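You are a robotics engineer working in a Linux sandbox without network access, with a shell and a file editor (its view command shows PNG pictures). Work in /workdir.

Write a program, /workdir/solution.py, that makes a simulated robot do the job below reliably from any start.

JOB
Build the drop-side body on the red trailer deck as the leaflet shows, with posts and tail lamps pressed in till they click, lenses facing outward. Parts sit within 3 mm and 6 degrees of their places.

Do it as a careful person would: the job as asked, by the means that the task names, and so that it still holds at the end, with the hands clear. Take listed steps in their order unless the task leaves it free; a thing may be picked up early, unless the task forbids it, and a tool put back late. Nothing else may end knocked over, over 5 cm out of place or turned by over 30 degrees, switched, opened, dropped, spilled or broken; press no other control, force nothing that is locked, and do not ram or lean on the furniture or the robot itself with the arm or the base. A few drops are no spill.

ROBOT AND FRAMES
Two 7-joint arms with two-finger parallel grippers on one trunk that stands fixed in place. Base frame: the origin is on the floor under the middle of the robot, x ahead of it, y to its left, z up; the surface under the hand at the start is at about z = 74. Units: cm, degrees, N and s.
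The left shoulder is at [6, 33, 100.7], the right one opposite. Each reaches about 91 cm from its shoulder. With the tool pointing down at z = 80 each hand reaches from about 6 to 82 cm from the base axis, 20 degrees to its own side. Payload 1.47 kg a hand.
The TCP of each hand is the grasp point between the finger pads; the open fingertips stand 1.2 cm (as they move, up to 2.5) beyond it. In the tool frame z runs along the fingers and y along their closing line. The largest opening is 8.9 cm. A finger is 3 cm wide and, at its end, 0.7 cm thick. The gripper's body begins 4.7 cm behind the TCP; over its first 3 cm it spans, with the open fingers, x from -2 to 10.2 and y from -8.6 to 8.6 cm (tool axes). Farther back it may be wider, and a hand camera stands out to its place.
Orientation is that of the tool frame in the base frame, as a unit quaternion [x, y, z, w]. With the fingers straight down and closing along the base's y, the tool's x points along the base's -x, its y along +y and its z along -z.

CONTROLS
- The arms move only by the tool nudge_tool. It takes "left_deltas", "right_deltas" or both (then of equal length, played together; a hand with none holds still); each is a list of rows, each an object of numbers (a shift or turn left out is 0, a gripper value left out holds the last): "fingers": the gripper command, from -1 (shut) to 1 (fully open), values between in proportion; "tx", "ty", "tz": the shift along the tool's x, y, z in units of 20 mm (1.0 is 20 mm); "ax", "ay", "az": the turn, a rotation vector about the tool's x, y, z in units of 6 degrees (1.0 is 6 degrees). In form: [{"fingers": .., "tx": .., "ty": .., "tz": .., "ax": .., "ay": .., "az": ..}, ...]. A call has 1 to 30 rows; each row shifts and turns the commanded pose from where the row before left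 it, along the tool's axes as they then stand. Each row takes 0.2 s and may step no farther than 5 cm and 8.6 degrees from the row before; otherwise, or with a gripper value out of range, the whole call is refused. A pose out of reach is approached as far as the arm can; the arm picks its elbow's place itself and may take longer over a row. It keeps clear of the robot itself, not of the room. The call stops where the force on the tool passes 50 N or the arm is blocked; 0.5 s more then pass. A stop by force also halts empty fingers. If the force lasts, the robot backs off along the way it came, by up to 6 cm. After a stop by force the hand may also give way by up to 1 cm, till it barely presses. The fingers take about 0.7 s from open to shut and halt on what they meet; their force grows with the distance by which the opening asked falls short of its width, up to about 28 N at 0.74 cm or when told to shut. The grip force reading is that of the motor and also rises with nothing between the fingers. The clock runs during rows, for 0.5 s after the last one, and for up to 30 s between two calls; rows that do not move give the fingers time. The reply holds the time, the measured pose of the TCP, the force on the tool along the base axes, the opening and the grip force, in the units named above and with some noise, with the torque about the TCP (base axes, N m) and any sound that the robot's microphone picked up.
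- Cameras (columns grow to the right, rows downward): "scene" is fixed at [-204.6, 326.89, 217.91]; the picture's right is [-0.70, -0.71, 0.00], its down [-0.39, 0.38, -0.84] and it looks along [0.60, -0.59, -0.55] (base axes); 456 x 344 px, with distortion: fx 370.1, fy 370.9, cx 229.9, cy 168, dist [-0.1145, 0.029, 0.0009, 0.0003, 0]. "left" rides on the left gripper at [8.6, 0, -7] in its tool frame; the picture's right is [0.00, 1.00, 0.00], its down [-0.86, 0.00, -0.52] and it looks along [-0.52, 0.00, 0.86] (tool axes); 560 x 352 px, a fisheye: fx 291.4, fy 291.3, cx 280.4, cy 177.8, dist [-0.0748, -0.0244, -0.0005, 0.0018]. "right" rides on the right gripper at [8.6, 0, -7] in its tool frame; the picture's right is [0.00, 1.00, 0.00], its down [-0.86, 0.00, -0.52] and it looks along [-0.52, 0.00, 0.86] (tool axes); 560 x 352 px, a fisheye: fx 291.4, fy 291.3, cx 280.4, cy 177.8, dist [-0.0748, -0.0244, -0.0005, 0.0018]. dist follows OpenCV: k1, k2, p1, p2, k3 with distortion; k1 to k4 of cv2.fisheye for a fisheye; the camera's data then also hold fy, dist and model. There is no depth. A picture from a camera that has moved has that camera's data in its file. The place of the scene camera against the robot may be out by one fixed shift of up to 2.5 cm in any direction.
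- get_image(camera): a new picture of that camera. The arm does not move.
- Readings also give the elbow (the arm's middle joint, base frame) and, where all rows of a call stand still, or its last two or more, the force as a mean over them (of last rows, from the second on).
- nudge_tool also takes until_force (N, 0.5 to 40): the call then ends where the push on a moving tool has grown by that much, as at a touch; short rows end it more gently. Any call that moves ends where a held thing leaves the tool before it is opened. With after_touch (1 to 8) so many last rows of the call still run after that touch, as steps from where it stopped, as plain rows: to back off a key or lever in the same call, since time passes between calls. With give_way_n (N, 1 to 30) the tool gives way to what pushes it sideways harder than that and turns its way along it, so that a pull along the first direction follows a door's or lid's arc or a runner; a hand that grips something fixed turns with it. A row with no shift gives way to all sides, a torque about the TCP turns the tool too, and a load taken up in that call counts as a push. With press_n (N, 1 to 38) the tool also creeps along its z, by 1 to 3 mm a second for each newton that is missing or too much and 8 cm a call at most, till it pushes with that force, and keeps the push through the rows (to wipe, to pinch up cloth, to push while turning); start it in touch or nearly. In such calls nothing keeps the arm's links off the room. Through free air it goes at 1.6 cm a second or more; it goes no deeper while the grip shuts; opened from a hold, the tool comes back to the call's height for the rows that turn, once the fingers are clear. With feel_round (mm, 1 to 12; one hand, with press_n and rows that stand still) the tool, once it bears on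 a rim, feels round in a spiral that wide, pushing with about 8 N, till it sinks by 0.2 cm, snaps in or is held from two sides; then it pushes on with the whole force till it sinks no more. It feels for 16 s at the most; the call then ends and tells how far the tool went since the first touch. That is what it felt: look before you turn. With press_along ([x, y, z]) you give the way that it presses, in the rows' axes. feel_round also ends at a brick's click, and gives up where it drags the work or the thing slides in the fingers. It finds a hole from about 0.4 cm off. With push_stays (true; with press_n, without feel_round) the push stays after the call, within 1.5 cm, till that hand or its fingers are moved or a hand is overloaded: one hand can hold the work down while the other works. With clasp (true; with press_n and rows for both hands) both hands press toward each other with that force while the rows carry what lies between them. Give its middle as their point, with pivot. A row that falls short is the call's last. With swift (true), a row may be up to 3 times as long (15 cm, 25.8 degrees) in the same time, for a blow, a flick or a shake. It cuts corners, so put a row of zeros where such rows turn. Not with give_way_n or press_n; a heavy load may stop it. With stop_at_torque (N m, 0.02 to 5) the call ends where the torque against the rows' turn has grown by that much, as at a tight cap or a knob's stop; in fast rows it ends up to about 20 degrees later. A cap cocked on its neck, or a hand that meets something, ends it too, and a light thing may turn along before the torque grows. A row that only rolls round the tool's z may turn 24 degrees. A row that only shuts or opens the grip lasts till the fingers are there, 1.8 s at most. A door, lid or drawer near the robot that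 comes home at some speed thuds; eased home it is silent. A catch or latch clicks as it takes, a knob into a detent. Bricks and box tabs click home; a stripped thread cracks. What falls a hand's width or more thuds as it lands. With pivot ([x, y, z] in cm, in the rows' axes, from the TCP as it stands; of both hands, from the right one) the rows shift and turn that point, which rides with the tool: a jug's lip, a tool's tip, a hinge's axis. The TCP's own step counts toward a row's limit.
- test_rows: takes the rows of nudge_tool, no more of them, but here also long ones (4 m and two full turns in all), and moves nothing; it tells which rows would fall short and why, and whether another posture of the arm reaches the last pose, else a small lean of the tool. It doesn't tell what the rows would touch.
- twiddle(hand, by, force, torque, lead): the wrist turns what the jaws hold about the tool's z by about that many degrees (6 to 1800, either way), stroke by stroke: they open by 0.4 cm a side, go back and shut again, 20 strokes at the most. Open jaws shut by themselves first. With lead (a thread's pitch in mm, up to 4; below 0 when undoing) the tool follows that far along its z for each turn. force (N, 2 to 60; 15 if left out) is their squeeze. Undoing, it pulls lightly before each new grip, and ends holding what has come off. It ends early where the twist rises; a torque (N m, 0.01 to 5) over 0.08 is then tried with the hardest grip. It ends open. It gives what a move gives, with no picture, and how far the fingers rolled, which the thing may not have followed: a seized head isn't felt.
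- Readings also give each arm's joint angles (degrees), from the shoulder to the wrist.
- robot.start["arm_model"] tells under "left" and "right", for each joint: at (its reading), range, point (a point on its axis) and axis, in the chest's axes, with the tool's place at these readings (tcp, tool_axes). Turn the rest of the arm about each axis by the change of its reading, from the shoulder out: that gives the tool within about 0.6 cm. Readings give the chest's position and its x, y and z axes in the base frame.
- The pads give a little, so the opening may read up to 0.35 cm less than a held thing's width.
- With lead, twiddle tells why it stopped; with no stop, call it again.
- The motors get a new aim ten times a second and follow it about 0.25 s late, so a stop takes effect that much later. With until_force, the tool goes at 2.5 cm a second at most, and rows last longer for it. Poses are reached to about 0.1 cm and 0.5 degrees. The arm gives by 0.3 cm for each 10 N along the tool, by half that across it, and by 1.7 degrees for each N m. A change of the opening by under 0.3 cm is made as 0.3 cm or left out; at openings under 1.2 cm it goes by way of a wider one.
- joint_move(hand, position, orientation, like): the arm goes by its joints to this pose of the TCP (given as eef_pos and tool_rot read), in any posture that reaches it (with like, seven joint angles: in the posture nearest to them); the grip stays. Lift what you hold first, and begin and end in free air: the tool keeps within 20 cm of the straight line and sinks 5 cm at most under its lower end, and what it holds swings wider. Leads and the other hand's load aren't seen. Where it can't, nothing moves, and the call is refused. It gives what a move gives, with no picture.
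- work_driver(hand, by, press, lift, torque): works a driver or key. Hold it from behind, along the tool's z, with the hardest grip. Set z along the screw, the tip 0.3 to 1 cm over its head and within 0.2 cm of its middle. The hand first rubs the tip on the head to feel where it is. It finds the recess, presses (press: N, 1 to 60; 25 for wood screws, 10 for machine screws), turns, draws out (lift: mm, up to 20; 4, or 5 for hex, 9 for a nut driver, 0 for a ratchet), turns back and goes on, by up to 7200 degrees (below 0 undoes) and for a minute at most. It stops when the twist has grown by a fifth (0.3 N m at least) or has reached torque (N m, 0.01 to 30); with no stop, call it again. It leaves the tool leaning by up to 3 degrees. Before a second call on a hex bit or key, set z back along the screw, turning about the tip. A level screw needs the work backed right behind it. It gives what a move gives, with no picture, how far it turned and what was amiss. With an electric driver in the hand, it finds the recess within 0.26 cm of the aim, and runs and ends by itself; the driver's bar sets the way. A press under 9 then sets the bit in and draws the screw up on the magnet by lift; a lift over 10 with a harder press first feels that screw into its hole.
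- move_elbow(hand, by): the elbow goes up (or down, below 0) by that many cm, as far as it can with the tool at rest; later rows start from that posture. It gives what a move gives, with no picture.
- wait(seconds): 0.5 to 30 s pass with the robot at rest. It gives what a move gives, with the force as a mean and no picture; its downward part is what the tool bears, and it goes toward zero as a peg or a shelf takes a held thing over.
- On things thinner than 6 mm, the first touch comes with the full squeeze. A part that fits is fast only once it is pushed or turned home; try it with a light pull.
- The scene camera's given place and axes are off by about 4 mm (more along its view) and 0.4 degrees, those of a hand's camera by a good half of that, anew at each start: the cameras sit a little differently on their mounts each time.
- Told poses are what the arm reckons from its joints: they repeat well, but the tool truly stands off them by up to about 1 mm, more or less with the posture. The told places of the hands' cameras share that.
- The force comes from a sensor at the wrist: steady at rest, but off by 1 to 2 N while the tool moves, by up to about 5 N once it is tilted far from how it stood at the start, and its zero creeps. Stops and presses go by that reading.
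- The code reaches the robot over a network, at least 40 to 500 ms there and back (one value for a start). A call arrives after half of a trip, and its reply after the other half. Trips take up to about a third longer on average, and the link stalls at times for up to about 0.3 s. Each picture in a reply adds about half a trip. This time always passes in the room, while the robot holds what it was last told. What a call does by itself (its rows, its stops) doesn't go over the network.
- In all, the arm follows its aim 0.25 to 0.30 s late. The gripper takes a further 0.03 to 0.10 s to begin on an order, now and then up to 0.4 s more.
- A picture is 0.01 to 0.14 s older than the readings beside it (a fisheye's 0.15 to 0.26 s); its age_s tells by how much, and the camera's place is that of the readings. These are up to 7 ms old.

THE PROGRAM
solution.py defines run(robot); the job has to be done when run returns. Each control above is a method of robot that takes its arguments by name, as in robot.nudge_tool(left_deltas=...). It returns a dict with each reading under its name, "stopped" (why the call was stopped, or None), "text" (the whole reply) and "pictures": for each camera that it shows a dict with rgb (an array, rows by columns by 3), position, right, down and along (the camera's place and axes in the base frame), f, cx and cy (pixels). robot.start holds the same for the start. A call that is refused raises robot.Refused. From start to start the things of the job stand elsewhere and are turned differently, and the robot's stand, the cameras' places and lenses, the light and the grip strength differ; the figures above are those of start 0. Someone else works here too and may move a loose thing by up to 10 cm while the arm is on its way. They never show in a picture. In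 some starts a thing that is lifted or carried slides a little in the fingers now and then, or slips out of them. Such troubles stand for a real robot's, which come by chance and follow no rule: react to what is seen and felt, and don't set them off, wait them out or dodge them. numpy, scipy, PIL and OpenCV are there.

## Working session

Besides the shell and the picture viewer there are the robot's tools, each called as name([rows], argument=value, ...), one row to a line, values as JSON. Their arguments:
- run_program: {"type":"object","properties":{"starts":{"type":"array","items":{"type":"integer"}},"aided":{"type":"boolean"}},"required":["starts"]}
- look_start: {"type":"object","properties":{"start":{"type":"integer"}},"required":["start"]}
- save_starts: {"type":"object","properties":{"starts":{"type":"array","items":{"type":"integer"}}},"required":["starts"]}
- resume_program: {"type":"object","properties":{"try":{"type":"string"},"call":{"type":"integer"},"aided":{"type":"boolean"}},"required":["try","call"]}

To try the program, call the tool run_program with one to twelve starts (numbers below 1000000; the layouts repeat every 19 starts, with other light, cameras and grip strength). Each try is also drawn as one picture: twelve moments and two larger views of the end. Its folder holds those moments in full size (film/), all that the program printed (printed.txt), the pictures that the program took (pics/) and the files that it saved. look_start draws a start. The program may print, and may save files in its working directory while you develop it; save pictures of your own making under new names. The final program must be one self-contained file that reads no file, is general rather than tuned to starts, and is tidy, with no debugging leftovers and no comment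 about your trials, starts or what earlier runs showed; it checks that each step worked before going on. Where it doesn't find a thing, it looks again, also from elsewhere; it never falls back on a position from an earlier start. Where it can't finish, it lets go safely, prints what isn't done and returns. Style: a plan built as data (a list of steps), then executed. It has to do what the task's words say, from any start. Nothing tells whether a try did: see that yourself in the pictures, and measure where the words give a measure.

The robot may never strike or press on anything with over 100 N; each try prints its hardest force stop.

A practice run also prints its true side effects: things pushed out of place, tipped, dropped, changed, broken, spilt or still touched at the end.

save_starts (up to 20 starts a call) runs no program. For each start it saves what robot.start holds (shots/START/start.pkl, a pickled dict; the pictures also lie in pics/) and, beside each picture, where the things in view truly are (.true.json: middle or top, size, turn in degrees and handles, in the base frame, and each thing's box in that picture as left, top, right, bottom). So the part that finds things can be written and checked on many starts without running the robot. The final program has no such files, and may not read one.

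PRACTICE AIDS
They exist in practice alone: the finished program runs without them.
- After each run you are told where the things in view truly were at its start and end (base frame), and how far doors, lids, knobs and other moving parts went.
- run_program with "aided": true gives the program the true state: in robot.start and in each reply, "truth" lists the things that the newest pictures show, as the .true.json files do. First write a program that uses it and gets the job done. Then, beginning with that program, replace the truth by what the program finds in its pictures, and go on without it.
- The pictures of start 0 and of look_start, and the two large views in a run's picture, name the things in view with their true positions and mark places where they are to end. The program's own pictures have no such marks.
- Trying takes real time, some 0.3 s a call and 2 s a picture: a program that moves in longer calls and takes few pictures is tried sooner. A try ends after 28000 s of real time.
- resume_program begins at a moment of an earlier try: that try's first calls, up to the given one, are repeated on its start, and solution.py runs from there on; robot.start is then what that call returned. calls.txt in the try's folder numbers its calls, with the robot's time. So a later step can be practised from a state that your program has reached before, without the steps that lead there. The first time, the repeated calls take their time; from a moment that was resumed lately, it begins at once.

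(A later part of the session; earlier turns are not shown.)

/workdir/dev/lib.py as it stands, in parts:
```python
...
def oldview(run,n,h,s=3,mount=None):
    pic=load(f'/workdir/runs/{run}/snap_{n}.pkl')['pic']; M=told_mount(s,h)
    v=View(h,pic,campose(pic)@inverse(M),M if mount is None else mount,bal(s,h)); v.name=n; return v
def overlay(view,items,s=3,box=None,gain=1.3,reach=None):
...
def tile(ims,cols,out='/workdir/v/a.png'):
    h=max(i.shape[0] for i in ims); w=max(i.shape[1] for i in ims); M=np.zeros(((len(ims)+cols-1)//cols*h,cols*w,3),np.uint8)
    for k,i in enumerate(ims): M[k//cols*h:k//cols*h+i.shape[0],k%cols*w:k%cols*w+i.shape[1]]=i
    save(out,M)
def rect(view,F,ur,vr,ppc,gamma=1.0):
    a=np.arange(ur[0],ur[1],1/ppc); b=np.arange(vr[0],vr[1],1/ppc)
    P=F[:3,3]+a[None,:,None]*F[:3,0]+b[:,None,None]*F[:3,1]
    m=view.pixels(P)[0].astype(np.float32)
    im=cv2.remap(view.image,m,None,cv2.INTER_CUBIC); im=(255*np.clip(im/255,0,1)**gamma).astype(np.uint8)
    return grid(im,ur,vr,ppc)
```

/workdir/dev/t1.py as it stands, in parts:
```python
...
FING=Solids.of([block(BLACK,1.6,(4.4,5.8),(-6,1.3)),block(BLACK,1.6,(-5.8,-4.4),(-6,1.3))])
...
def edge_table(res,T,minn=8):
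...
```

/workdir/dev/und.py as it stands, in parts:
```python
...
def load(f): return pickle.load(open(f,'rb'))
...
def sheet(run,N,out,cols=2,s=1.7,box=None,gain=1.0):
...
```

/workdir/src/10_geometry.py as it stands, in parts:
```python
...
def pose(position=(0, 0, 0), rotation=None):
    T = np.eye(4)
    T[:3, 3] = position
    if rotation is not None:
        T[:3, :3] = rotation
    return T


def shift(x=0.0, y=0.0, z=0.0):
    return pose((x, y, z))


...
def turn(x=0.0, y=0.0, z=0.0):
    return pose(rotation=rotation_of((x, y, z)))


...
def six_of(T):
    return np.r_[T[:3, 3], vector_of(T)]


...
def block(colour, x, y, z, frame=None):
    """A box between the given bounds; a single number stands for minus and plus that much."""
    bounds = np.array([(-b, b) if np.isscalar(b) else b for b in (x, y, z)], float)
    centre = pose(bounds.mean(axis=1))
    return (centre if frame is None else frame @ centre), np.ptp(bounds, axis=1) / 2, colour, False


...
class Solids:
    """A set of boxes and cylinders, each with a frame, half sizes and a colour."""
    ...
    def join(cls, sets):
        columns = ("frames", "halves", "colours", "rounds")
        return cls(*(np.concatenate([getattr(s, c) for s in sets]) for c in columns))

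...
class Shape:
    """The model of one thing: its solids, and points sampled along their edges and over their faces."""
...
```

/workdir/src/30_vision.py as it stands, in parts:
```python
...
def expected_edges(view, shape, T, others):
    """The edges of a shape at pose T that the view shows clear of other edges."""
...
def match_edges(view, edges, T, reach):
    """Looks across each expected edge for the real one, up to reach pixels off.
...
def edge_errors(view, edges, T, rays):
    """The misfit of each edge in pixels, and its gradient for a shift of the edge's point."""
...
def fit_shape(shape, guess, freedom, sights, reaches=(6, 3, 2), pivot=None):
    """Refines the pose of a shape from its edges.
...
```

```bash
cd /workdir; ls v start0/pics runs/005_start3 | head -150; cat shots/3/pics/*right.true.json | head -50; cat dev/reach.py | head -60; cat dev/und.py
```

```text
runs/005_start3:
calls.txt
film
film.png
pics
printed.txt
snap_bow0.pkl
snap_bow1.pkl
snap_bow2.pkl
snap_bow3.pkl
snap_bow4.pkl
snap_box1.pkl
snap_front0.pkl
snap_front1.pkl
snap_front2.pkl
snap_lamp0.pkl
snap_lamp1.pkl
snap_pan1.pkl
snap_pan2.pkl
snap_pan3.pkl
snap_pan5.pkl
snap_pole0.pkl
snap_pole1.pkl
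snap_post0.pkl
snap_post1.pkl
snap_post2.pkl
snap_rear0.pkl
snap_rear1.pkl
snap_rear2.pkl
snap_rear3.pkl
snap_rear4.pkl
snap_side0.pkl
snap_top0.pkl
solution.py

start0/pics:
000_left.json
000_left.png
000_right.json
000_right.png
000_scene.json
000_scene.png

v:
a.png
b.png
{"time_s": 0.0, "things": [{"name": "trailer deck", "centre": [44.8, -4.8, 76.3], "size": [43.4, 18.2, 4.6], "yaw": 88.0, "tilt": 0, "foot_top_z": [74.0, 78.6], "box": [176, 26, 514, 177]}, {"name": "side panel", "centre": [59.8, 20.6, 77.1], "size": [15.1, 0.6, 4.6], "yaw": -91.0, "tilt": 0, "foot_top_z": [74.8, 79.4], "box": [445, 188, 508, 211]}, {"name": "side panel", "centre": [63.1, 20.5, 77.1], "size": [15.1, 0.6, 4.6], "yaw": -91.0, "tilt": 0, "foot_top_z": [74.8, 79.4], "box": [440, 201, 503, 226]}, {"name": "side panel", "centre": [66.4, 20.4, 77.1], "size": [15.1, 0.6, 4.6], "yaw": -91.0, "tilt": 0, "foot_top_z": [74.8, 79.4], "box": [433, 213, 497, 241]}, {"name": "side panel", "centre": [69.7, 20.4, 77.1], "size": [15.1, 0.6, 4.6], "yaw": -91.0, "tilt": 0, "foot_top_z": [74.8, 79.4], "box": [427, 225, 491, 254]}, {"name": "striped tailgate", "centre": [73.0, 20.3, 77.1], "size": [15.1, 0.6, 4.6], "yaw": -91.0, "tilt": 0, "foot_top_z": [74.8, 79.4], "box": [422, 236, 485, 266]}, {"name": "headboard", "centre": [76.3, 20.2, 78.2], "size": [15.1, 0.6, 6.8], "yaw": -91.0, "tilt": 0, "foot_top_z": [74.8, 81.6], "box": [431, 254, 478, 283]}, {"name": "roof bow", "centre": [48.6, -45.3, 79.0], "size": [17.4, 1.4, 8.0], "yaw": -69.0, "tilt": 0, "foot_top_z": [75.0, 83.0], "box": [54, 105, 130, 167]}, {"name": "roof bow", "centre": [52.3, -43.8, 79.0], "size": [17.4, 1.4, 8.0], "yaw": -69.0, "tilt": 0, "foot_top_z": [75.0, 83.0], "box": [65, 128, 141, 188]}, {"name": "roof bow", "centre": [56.0,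 -42.3, 79.0], "size": [17.4, 1.4, 8.0], "yaw": -69.0, "tilt": 0, "foot_top_z": [75.0, 83.0], "box": [77, 151, 155, 212]}, {"name": "ridge pole", "centre": [74.5, -10.6, 77.4], "size": [35.6, 1.2, 1.2], "yaw": -94.0, "tilt": 11, "foot_top_z": [76.7, 78.1], "box": [206, 257, 383, 273]}, {"name": "model toolbox", "centre": [53.8, 32.2, 75.5], "size": [2.9, 5.7, 3.1], "yaw": -103.0, "tilt": 0, "foot_top_z": [74.0, 77.1], "box": [506, 149, 529, 183]}, {"name": "model fire extinguisher", "centre": [67.1, 37.3, 76.1], "size": [1.4, 1.4, 4.3], "yaw": -157.0, "tilt": 0, "foot_top_z": [74.0, 78.3], "box": [504, 210, 517, 228]}, {"name": "body post", "centre": [74.6, -34.6, 78.5], "size": [1.6, 1.6, 7.6], "yaw": -119.0, "tilt": 0, "foot_top_z": [74.7, 82.3], "box": [172, 256, 185, 280]}, {"name": "body post", "centre": [78.8, -37.0, 78.5], "size": [1.6, 1.6, 7.6], "yaw": -119.0, "tilt": 0, "foot_top_z": [74.7, 82.3]}, {"name": "body post", "centre": [72.2, -38.9, 78.5], "size": [1.6, 1.6, 7.6], "yaw": -119.0, "tilt": 0, "foot_top_z": [74.7, 82.3]}]}import json,numpy as np,sys
sys.path.insert(0,'dev')
from und import axes
S={'L':np.array([6,33,100.7]),'R':np.array([6,-33,100.7])}
def slack(h,p,z):
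    d=p-24.7*z-S[h]; a=d@z; b=np.sqrt(d@d-a*a); return 64.3-np.hypot(a,b-7.6)
def mint(h,p,t):
    for a in range(0,91,5):
        for sg in (1,-1):
            z=np.cos(np.radians(a))*np.array([0,0,-1.])+sg*np.sin(np.radians(a))*t
            if slack(h,p,z)>0: return a
    return 99
def oop(h,p,t):
    n=np.cross(t,[0,0,1.]); n*=np.sign(n@(p-S[h]))
    for o in range(0,40,2):
        for a in range(0,50,5):
          for sg in (1,-1):
            z=np.cos(np.radians(a))*np.array([0,0,-1.])+sg*np.sin(np.radians(a))*t
            z=np.cos(np.radians(o))*z+np.sin(np.radians(o))*n
            if slack(h,p,z)>0: return o,a
for s in range(19):
    T={}
    for c in ('scene','left','right'):
        for t in json.load(open(f'shots/{s}/pics/000_{c}.true.json'))['things']: T.setdefault(t['name'],[]).append(t)
    d=T['trailer deck'][0]; u,v=axes(d['yaw']); o=np.array(d['centre'][:2]+[0])+0.5*u
    P=lambda a,b,z:o+a*u+b*v+[0,0,z]
    posts=[min(mint('R',P(a,b,85),u),mint('R',P(a,b,85),v)) for a in(-16,0,16) for b in(-8,8)]
    pan=[(mint('L',P(a,b,84.5),t),mint('R',P(a,b,84.5),t)) for a,b,t in((-8,-8,u),(-8,8,u),(8,-8,u),(8,8,u),(-16,0,v),(16,0,v))]
    bows=[mint('R',P(a,0,91),v) for a in(-16,0,16)]
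    hb=T['headboard'][0]; tg=T['striped tailgate'][0]; t=axes(hb['yaw'])[0]
    pl=T['ridge pole'][0]; tp=axes(pl['yaw'])[0]
    print(s,'postR',posts,'pan',' '.join('%d/%d'%x for x in pan),'bow',bows,'hb',oop('L',np.array(hb['centre'][:2]+[82.5]),t),'tg',oop('L',np.array(tg['centre'][:2]+[80.5]),t),'pole',oop('R',np.array(pl['centre'][:2]+[79]),tp))
import cv2,numpy as np,pickle
def proj(pic,P):
    P=np.asarray(P,float); d=P-pic['position']
    x=d@pic['right'];y=d@pic['down'];z=d@pic['along']
    r=np.hypot(x,y)+1e-12; th=np.arctan2(r,z); k=pic['dist']
    td=th*(1+k[0]*th**2+k[1]*th**4+k[2]*th**6+k[3]*th**8)
    return np.stack([pic['cx']+pic['f']*td*x/r,pic['cy']+pic['fy']*td*y/r],-1)
def rays(pic,uv):
    uv=np.asarray(uv,float); a=(uv[...,0]-pic['cx'])/pic['f']; b=(uv[...,1]-pic['cy'])/pic['fy']
    td=np.hypot(a,b)+1e-12; th=td.copy(); k=pic['dist']
    for _ in range(12):
        th=th-(th*(1+k[0]*th**2+k[1]*th**4+k[2]*th**6+k[3]*th**8)-td)/(1+3*k[0]*th**2+5*k[1]*th**4+7*k[2]*th**6+9*k[3]*th**8)
    s=np.sin(th)/td
    return (a*s)[...,None]*pic['right']+(b*s)[...,None]*pic['down']+np.cos(th)[...,None]*pic['along']
def plane(pic,o,u,v,ur,vr,ppc):
    a=np.arange(ur[0],ur[1],1/ppc); b=np.arange(vr[0],vr[1],1/ppc)
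    P=np.asarray(o,float)+a[None,:,None]*np.asarray(u,float)+b[:,None,None]*np.asarray(v,float)
    m=proj(pic,P).astype(np.float32)
    return cv2.remap(pic['rgb'],m[...,0],m[...,1],cv2.INTER_CUBIC)
def load(f): return pickle.load(open(f,'rb'))
def save(f,rgb): cv2.imwrite(f,np.ascontiguousarray(rgb[...,::-1]))
def sheet(run,N,out,cols=2,s=1.7,box=None,gain=1.0):
    ims=[]
    for n in N:
        try: im=load(f'{run}/snap_{n}.pkl')['pic']['rgb']
        except FileNotFoundError: continue
        if box: im=im[box[1]:box[3],box[0]:box[2]]
        im=np.clip(im[::-1,::-1]*gain,0,255).astype(np.uint8)
        im=cv2.resize(im,None,fx=s,fy=s,interpolation=cv2.INTER_CUBIC)
        cv2.putText(im,n,(5,18),0,0.6,(255,255,0),1); ims.append(im)
    while len(ims)%cols: ims.append(ims[0]*0)
    save(out,np.vstack([np.hstack(ims[i:i+cols]) for i in range(0,len(ims),cols)]))
def grid(im,ur,vr,ppc,step=1):
    im=im.copy()
    for a in np.arange(np.ceil(ur[0]),ur[1],step):
        x=int(round((a-ur[0])*ppc)); cv2.line(im,(x,0),(x,8),(255,255,0),1); cv2.putText(im,'%g'%a,(x+1,20),0,0.38,(255,255,0),1)
        for b in np.arange(np.ceil(vr[0]),vr[1],step):
            y=int(round((b-vr[0])*ppc)); im[y:y+2,x:x+2]=(0,255,255)
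    for b in np.arange(np.ceil(vr[0]),vr[1],step):
        y=int(round((b-vr[0])*ppc)); cv2.line(im,(0,y),(8,y),(255,255,0),1); cv2.putText(im,'%g'%b,(9,y+4),0,0.38,(255,255,0),1)
    return im
def axes(yaw):
    a=np.radians(yaw); return np.array([np.cos(a),np.sin(a),0]),np.array([-np.sin(a),np.cos(a),0])
```

View /workdir/start0/pics/000_right.png

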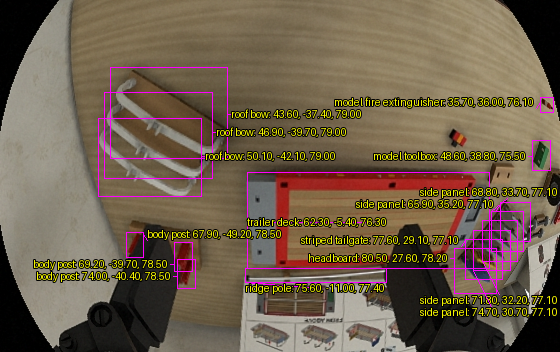

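View /workdir/v/a.png

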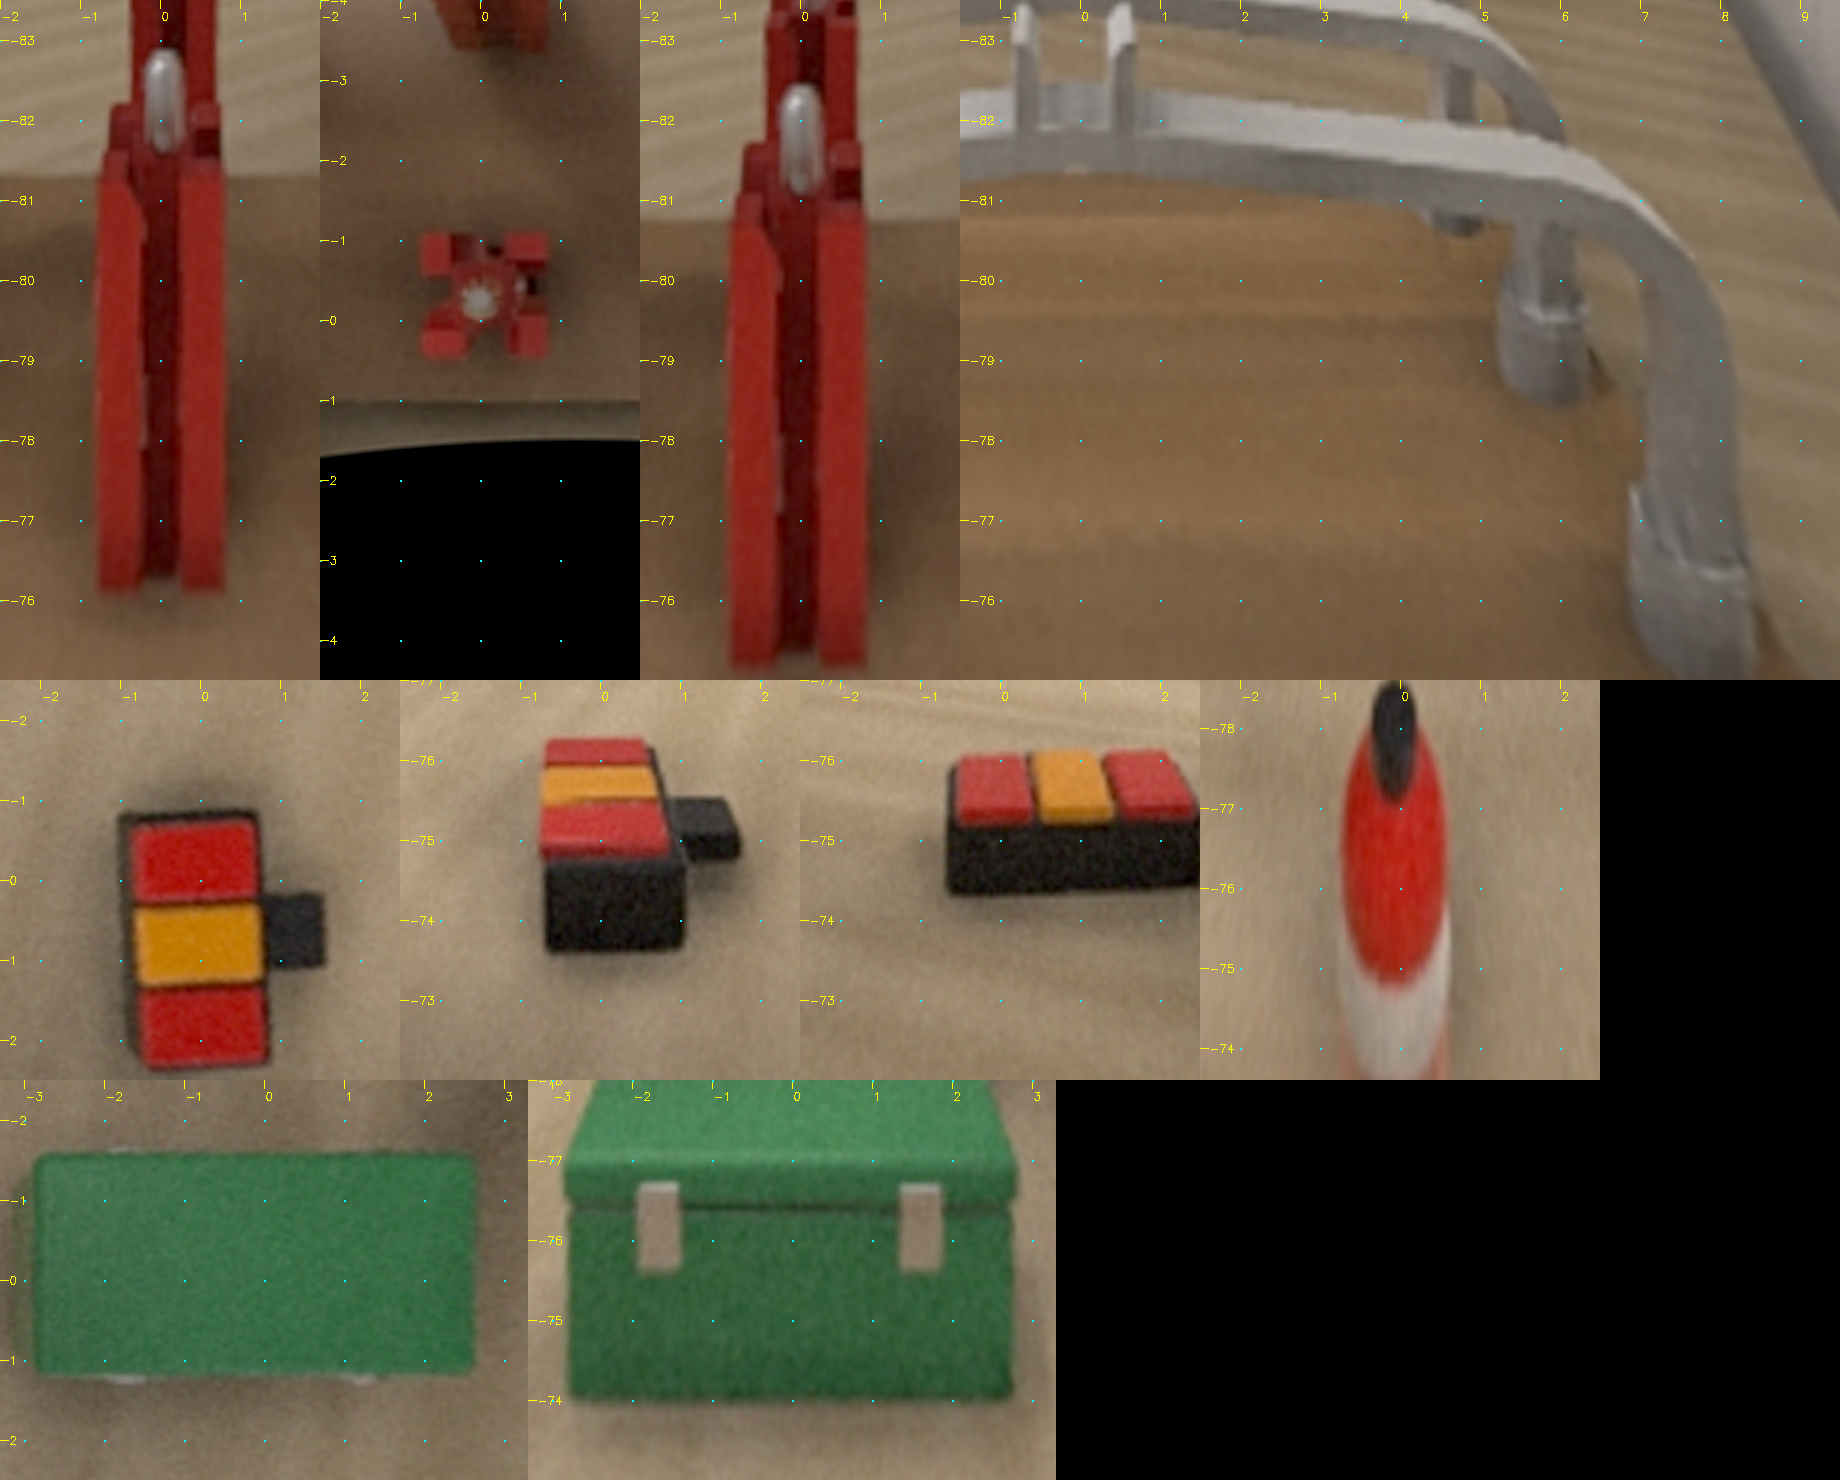

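```bash
cd /workdir; python -c "
import sys; sys.path.insert(0,'dev')
from und import *
sheet('runs/005_start3',['pan1','pan2','pan3','pan5','pole0','pole1','bow0','bow2','post0','front1','top0','rear1'],'v/a.png',cols=3,s=1.15,gain=1.2)
import pickle
st=pickle.load(open('shots/3/start.pkl','rb'))
for h in ('left','right'):
    m=st['arm_model'][h]
    for k,v in m.items(): print(h,k,v)
"
```

```text
left at [70.92, -30.44, -40.17, 119.59, -19.04, 84.79, -143.46]
left range [[-175.0, 175.0], [-116.0, 118.0], [-175.0, 175.0], [-3.0, 181.0], [-175.0, 175.0], [-95.0, 178.0], [-175.0, 175.0]]
left point [[6.0, 33.0, 0.0], [6.0, 33.0, 0.0], [1.15, 47.03, 25.26], [5.48, 44.87, 27.29], [34.89, 26.16, 31.54], [34.89, 26.16, 31.54], [40.99, 21.6, 21.85]]
left axis [[0.0, 0.0, -1.0], [0.9451, 0.3269, 0.0], [0.1656, -0.4789, -0.8621], [0.5404, 0.7753, -0.3268], [-0.7992, 0.5945, 0.089], [0.5967, 0.8024, -0.0021], [-0.0003, 0.0028, 1.0]]
left slides [False, False, False, False, False, False, False]
left tcp [40.99, 21.56, 6.87]
left tool_axes [[-1.0, 0.0016, -0.0003], [0.0016, 1.0, -0.0028], [0.0003, -0.0028, -1.0]]
right at [65.99, -16.12, -36.27, 118.1, -9.77, 75.21, -146.7]
right range [[-175.0, 175.0], [-116.0, 118.0], [-175.0, 175.0], [-3.0, 181.0], [-175.0, 175.0], [-95.0, 178.0], [-175.0, 175.0]]
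right point [[6.0, -33.0, 0.0], [6.0, -33.0, 0.0], [2.69, -40.43, 28.15], [7.18, -37.98, 29.32], [37.2, -19.82, 27.98], [37.2, -19.82, 27.98], [43.56, -15.64, 18.28]]
right axis [[0.0, 0.0, 1.0], [-0.9134, 0.407, 0.0], [-0.113, -0.2536, 0.9607], [-0.5052, 0.8472, 0.1642], [0.808, 0.5312, -0.255], [-0.5494, 0.8356, 0.0002], [0.0002, 0.0003, -1.0]]
right slides [False, False, False, False, False, False, False]
right tcp [43.56, -15.63, 3.3]
right tool_axes [[-1.0, -0.0004, -0.0002], [-0.0004, 1.0, 0.0003], [0.0002, 0.0003, -1.0]]
```

View /workdir/v/a.png

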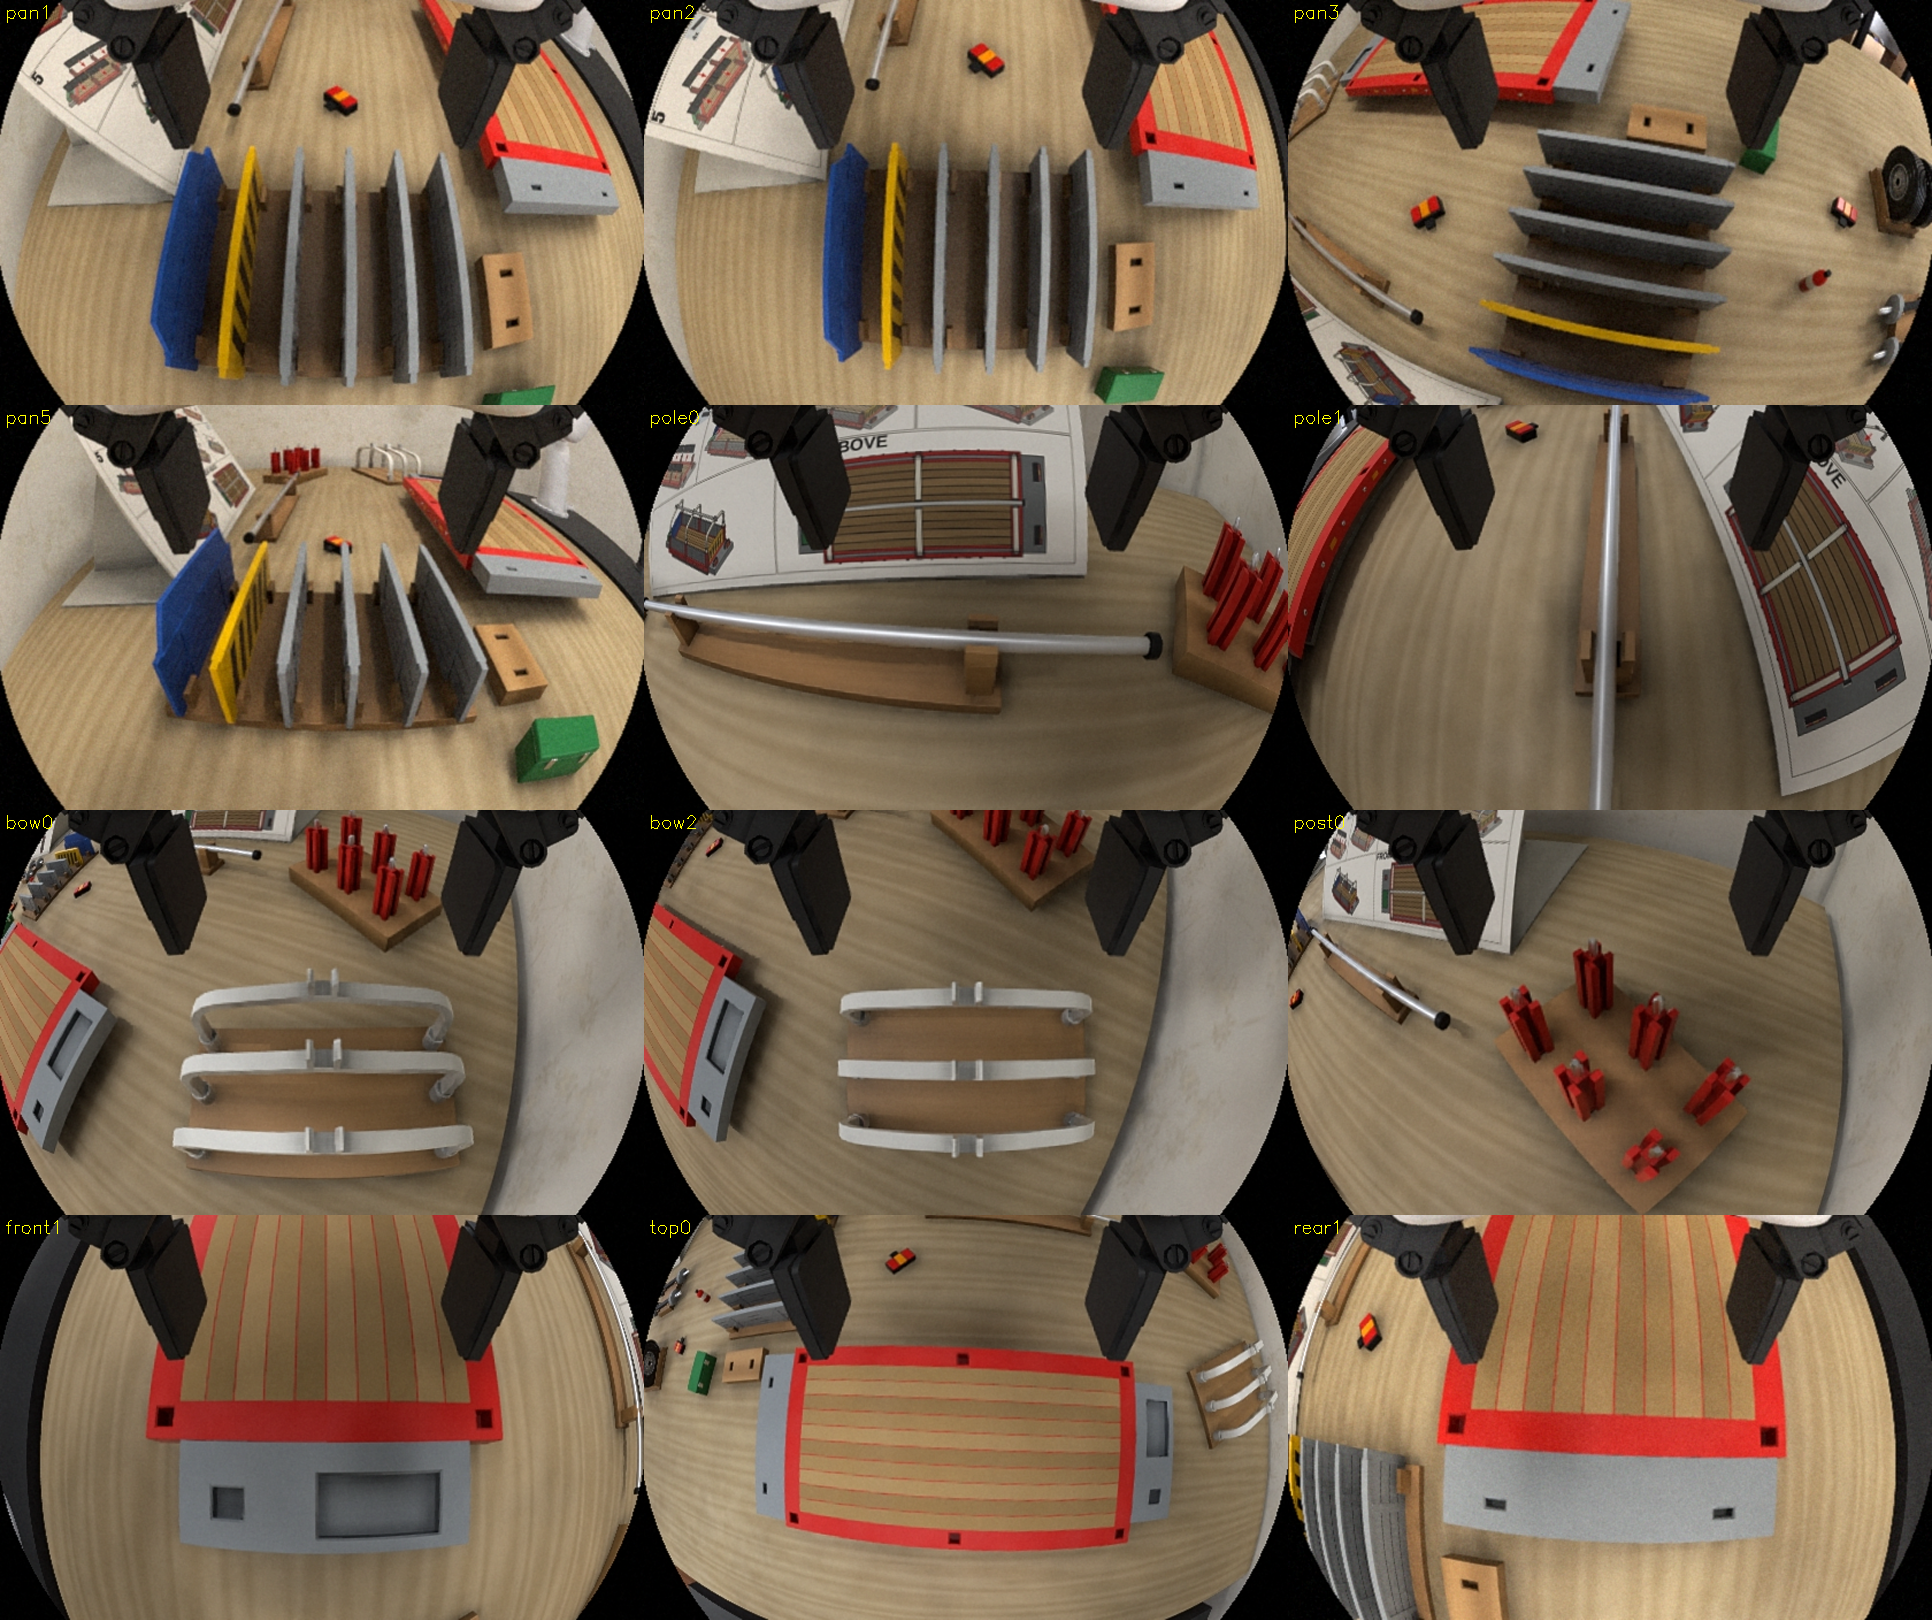

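```bash
cd /workdir; cat > dev/t3.py <<'EOF'
from lib import *
M,TD=pickle.load(open('/workdir/dev/cal3.pkl','rb'))
def V(n,h,run='005_start3'): return oldview(run,n,h,mount=M[h])
if __name__=='__main__':
    ims=[]
    v=V('pan5','left')
    F=shift(68,28.0,0)@pose(rotation=np.array([[-1,0,0],[0,0,-1],[0,-1,0.]]).T)
    ims.append(rect(v,F,(-10,10),(-83,-73.5),46,0.7))
    v=V('pan2','left')
    F=shift(68,20.4,79.4)@pose(rotation=np.array([[-1,0,0],[0,1,0],[0,0,-1.]]).T)
    ims.append(rect(v,F,(-10,10),(-9,9),46,0.7))
    v=V('front1','right')
    ims.append(rect(v,TD,(-23,-14),(-9.5,9.5),46,0.8).transpose(1,0,2))
    v=V('pole0','right')
    F=shift(74.5,-10.6,0)@turn(z=-94)@pose(rotation=np.array([[1,0,0],[0,0,-1],[0,1,0.]]).T)
    ims.append(rect(v,F,(0,20),(-81,-71),46,0.7))
    tile(ims,2)
EOF
cd dev && python t3.py
```

```text
(no output)
```

View /workdir/v/a.png

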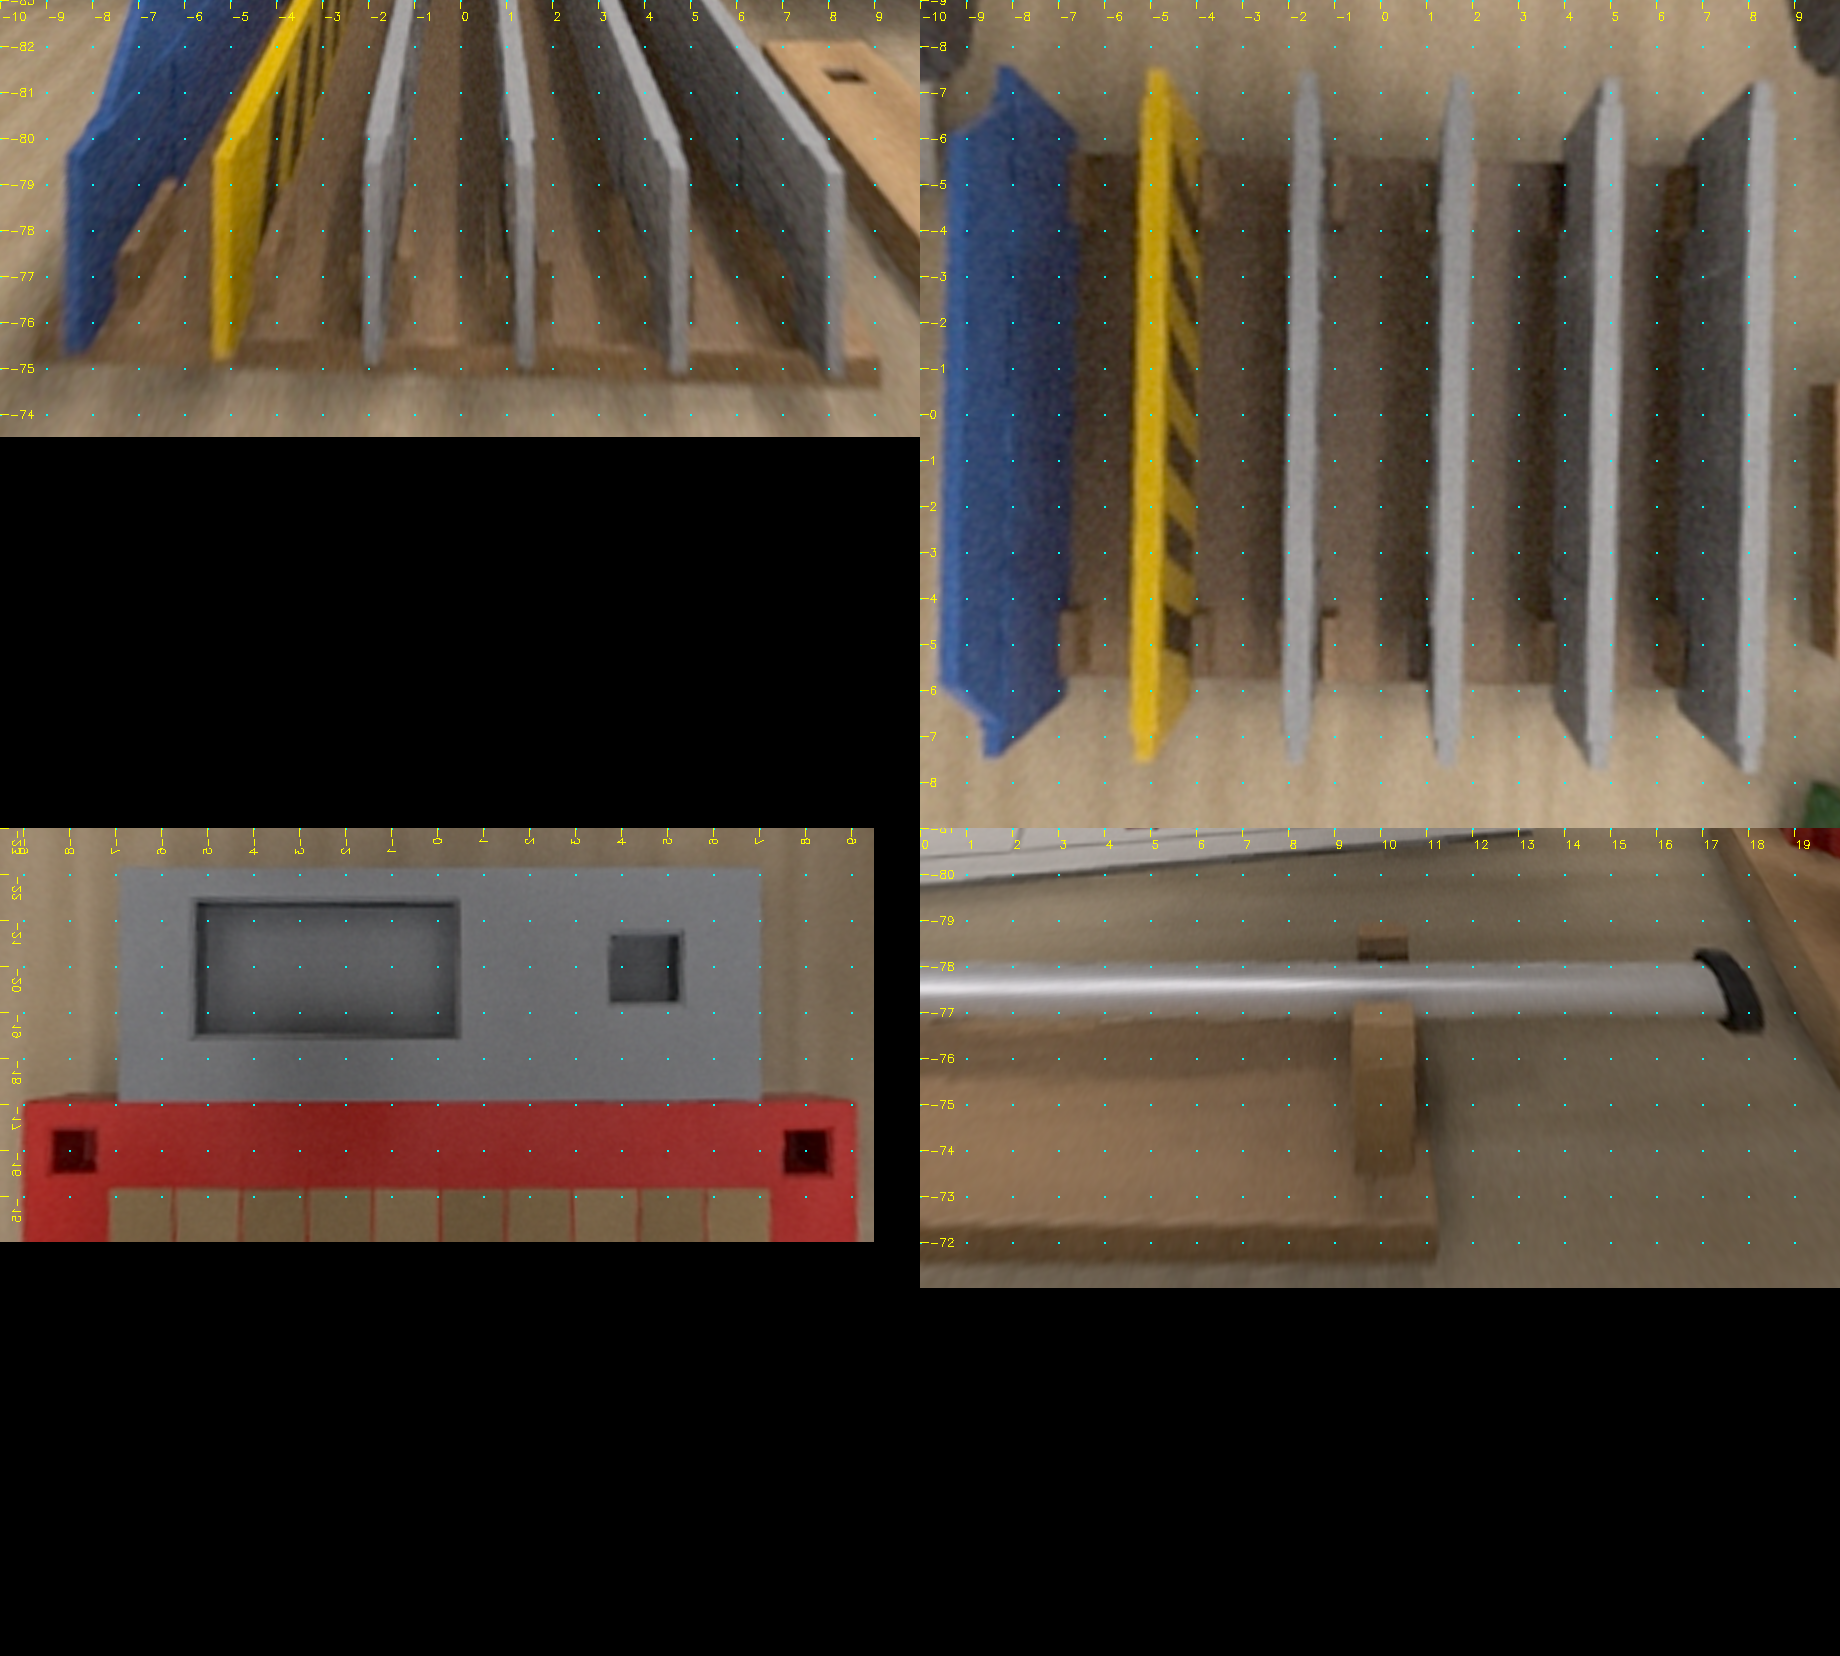

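```bash
cd /workdir; cat > src/20_shapes.py <<'EOF'


# ---------------------------------------------------------------- the kit

# The deck's frame lies in the middle of its top, with x toward the tail lamps.  Every part's frame
# lies where the part bears when it is fitted, with z up.
DECK_HEIGHT = 4.6
POST_HEIGHT = 5.3
POST_HOLES = [(x, y) for x in (-16, 0, 16) for y in (-8, 8)]
LAMP_SLOTS = [(20.0, -5.5), (20.0, 5.5)]
ALONG_X = turn(y=90)


def deck_shape():
    pieces = [block(RED, 17.05, 9.1, (-1.75, 0)), block(WOOD, 15.17, 7.2, (0, 0.012)),
              block(GREY, (-22.18, -17.05), 7.0, (-1.75, 0)), block(GREY, (17.05, 21.18), 8.5, (-1.75, 0)),
              block(ANY, 16.0, 6.0, (-DECK_HEIGHT, -1.75))]
    pieces += [block(HOLE, 0.49, 0.49, (0, 0.012), shift(x, y)) for x, y in POST_HOLES]
    pieces += [block(HOLE, 0.26, 0.52, (0, 0.012), shift(x, y)) for x, y in LAMP_SLOTS]
    return Shape(pieces, 0.2)


def post_shape():
    ribs = [block(RED, 0.27, 0.27, (0, POST_HEIGHT), shift(x, y)) for x in (-0.53, 0.53) for y in (-0.53, 0.53)]
    return Shape(ribs + [block(RED, 0.38, 0.38, (0, POST_HEIGHT)), block(RED, 0.42, 0.42, (-1.3, 0)),
                         rod(STEEL, 0.25, (POST_HEIGHT, 6.2))], 0.12)


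def panel_shape(colour, crest=False, stripes=False):
    pieces = [block(colour, 6.9, 0.3, (0, 4.6)), block(colour, 7.55, 0.2, (0, 4.6))]
    if crest:
        pieces.append(block(colour, 5.4, 0.3, (4.6, 6.8)))
        pieces += [block(colour, (-0.7, 0), 0.3, 1.3, shift(side * 6.15, 0, 5.7) @ turn(z=90 - side * 90)
                         @ turn(y=-34.3)) for side in (-1, 1)]
    if stripes:
        pieces.append(block(ANY, 6.4, 0.31, (0.5, 4.1)))
    return Shape(pieces, 0.2)


def bow_shape():
    outline = [(0, 6.65), (3.0, 6.5), (5.8, 6.1), (7.0, 5.6), (7.75, 4.7), (8.0, 3.6), (8.0, 1.3)]
    pieces = []
    for side in (np.eye(4), turn(z=180)):
        for (x0, z0), (x1, z1) in zip(outline, outline[1:]):
            slope = np.degrees(np.arctan2(z0 - z1, x1 - x0))
            pieces.append(block(STEEL, (-0.05, np.hypot(x1 - x0, z1 - z0) + 0.05), 0.5, 0.27,
                                side @ shift(x0, 0, z0) @ turn(y=slope)))
        pieces.append(rod(STEEL, 0.7, (0, 1.3), side @ shift(8.0)))
        pieces.append(block(STEEL, (0.5, 0.75), 0.5, (6.85, 8.0), side))
    return Shape(pieces, 0.15)


def pole_shape():
    return Shape([rod(STEEL, 0.45, 17.3, ALONG_X), rod(BLACK, 0.6, (17.3, 17.8), ALONG_X),
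                  rod(BLACK, 0.6, (-17.8, -17.3), ALONG_X)], 0.2)


def lamp_shape():
    lenses = [block(colour, (0.55, 0.75), 0.49, (0.13, 1.67), shift(0, y))
              for colour, y in ((RED, -1.07), (AMBER, 0), (RED, 1.07))]
    return Shape(lenses + [block(BLACK, 0.55, 1.7, (0, 1.8)), block(BLACK, 0.22, 0.45, (-0.9, 0))], 0.1)


def toolbox_shape():
    return Shape([block(GREEN, 1.35, 2.78, (0, 2.45)), block(GREEN, 1.38, 2.83, (2.45, 3.1))], 0.15)


def extinguisher_shape():
    return Shape([rod(RED, 0.7, (0, 1.2)), rod(WHITE, 0.7, (1.2, 2.2)), rod(RED, 0.7, (2.2, 3.4)),
                  rod(BLACK, 0.28, (3.4, 4.3))], 0.1)


def comb_shape():
    teeth = [block(BROWN, 0.8, 0.25, (0.8, 2.2), shift(x, 3.3 * slot + y))
             for x in (-6.0, 6.0) for slot in np.arange(6) - 2.5 for y in (-0.62, 0.62)]
    return Shape([block(BROWN, 7.0, 9.9, (0, 0.8))] + teeth, 0.25)


def pole_rest_shape():
    return Shape([block(BROWN, 11.0, 2.0, (0, 0.6))]
                 + [block(BROWN, 0.6, 1.2, (0.6, 3.0), shift(x)) for x in (-10, 10)], 0.25)
EOF
cat > dev/t4.py <<'EOF'
from t3 import *
import t1
def tt(n,s=3):
    out=[]
    for c in('left','right','scene'):
        for t in json.load(open(f'/workdir/shots/{s}/pics/000_{c}.true.json'))['things']:
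            if t['name']==n and not any(np.allclose(t['centre'],o['centre']) for o in out): out.append(t)
    return out
def TT(t,z): return shift(t['centre'][0],t['centre'][1],z)@turn(z=t['yaw'])
def oth(v,extra=[]): return Solids.join([t1.TABLE,t1.FING.at(v.tool)]+extra)
def dims(shape,T,views,extra=[],free=(.3,.3,.02,.1,.1,2),minn=8):
    S=[(v,oth(v,extra)) for v in views]
    f=fit_shape(shape,T,free,S,(8,4,3,2)); print(six_of(f.T),'%.2f %.0f'%(f.support,f.amount),f.spread)
    res=[]
    for v,o in S:
        e=expected_edges(v,shape,f.T,o)
        if not len(e.points): continue
        r,tr=match_edges(v,e,f.T,3); err,sl,_=edge_errors(v,e,f.T,r); res.append((v,e,err,sl,tr))
    t1.edge_table(res,f.T,minn); return f.T,S
if __name__=='__main__':
    ims=[]
    bows=tt('roof bow'); B=bow_shape()
    vs=[V(n,'right') for n in('bow0','bow1','bow2','bow3','bow4')]
    Ts=[TT(b,75) for b in bows]; rack=Solids.of([block(BROWN,9.5,6.2,(-1,0))]).at(Ts[1])
    for i in range(3):
        Ts[i],S=dims(B,Ts[i],vs,[rack]+[B.solids.at(T) for j,T in enumerate(Ts) if j!=i],minn=1000)
    for v in vs[:4]: ims.append(overlay(v,[(B,Ts[i],oth(v,[rack]+[B.solids.at(T) for j,T in enumerate(Ts) if j!=i])) for i in range(3)],s=2.4,box=(400,280)))
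    tile(ims,2)
EOF
cd dev && python t4.py
```

```text
[ 48.579 -45.255  75.006  -0.013   0.003 -68.101] 0.61 606 [0.012 0.011 0.012 0.093 0.084 0.073]
[ 52.289 -43.808  75.01    0.019   0.002 -68.152] 0.70 561 [0.014 0.012 0.013 0.093 0.089 0.062]
[ 55.979 -42.359  75.007   0.     -0.    -68.529] 0.67 578 [0.015 0.013 0.013 0.094 0.087 0.085]
```

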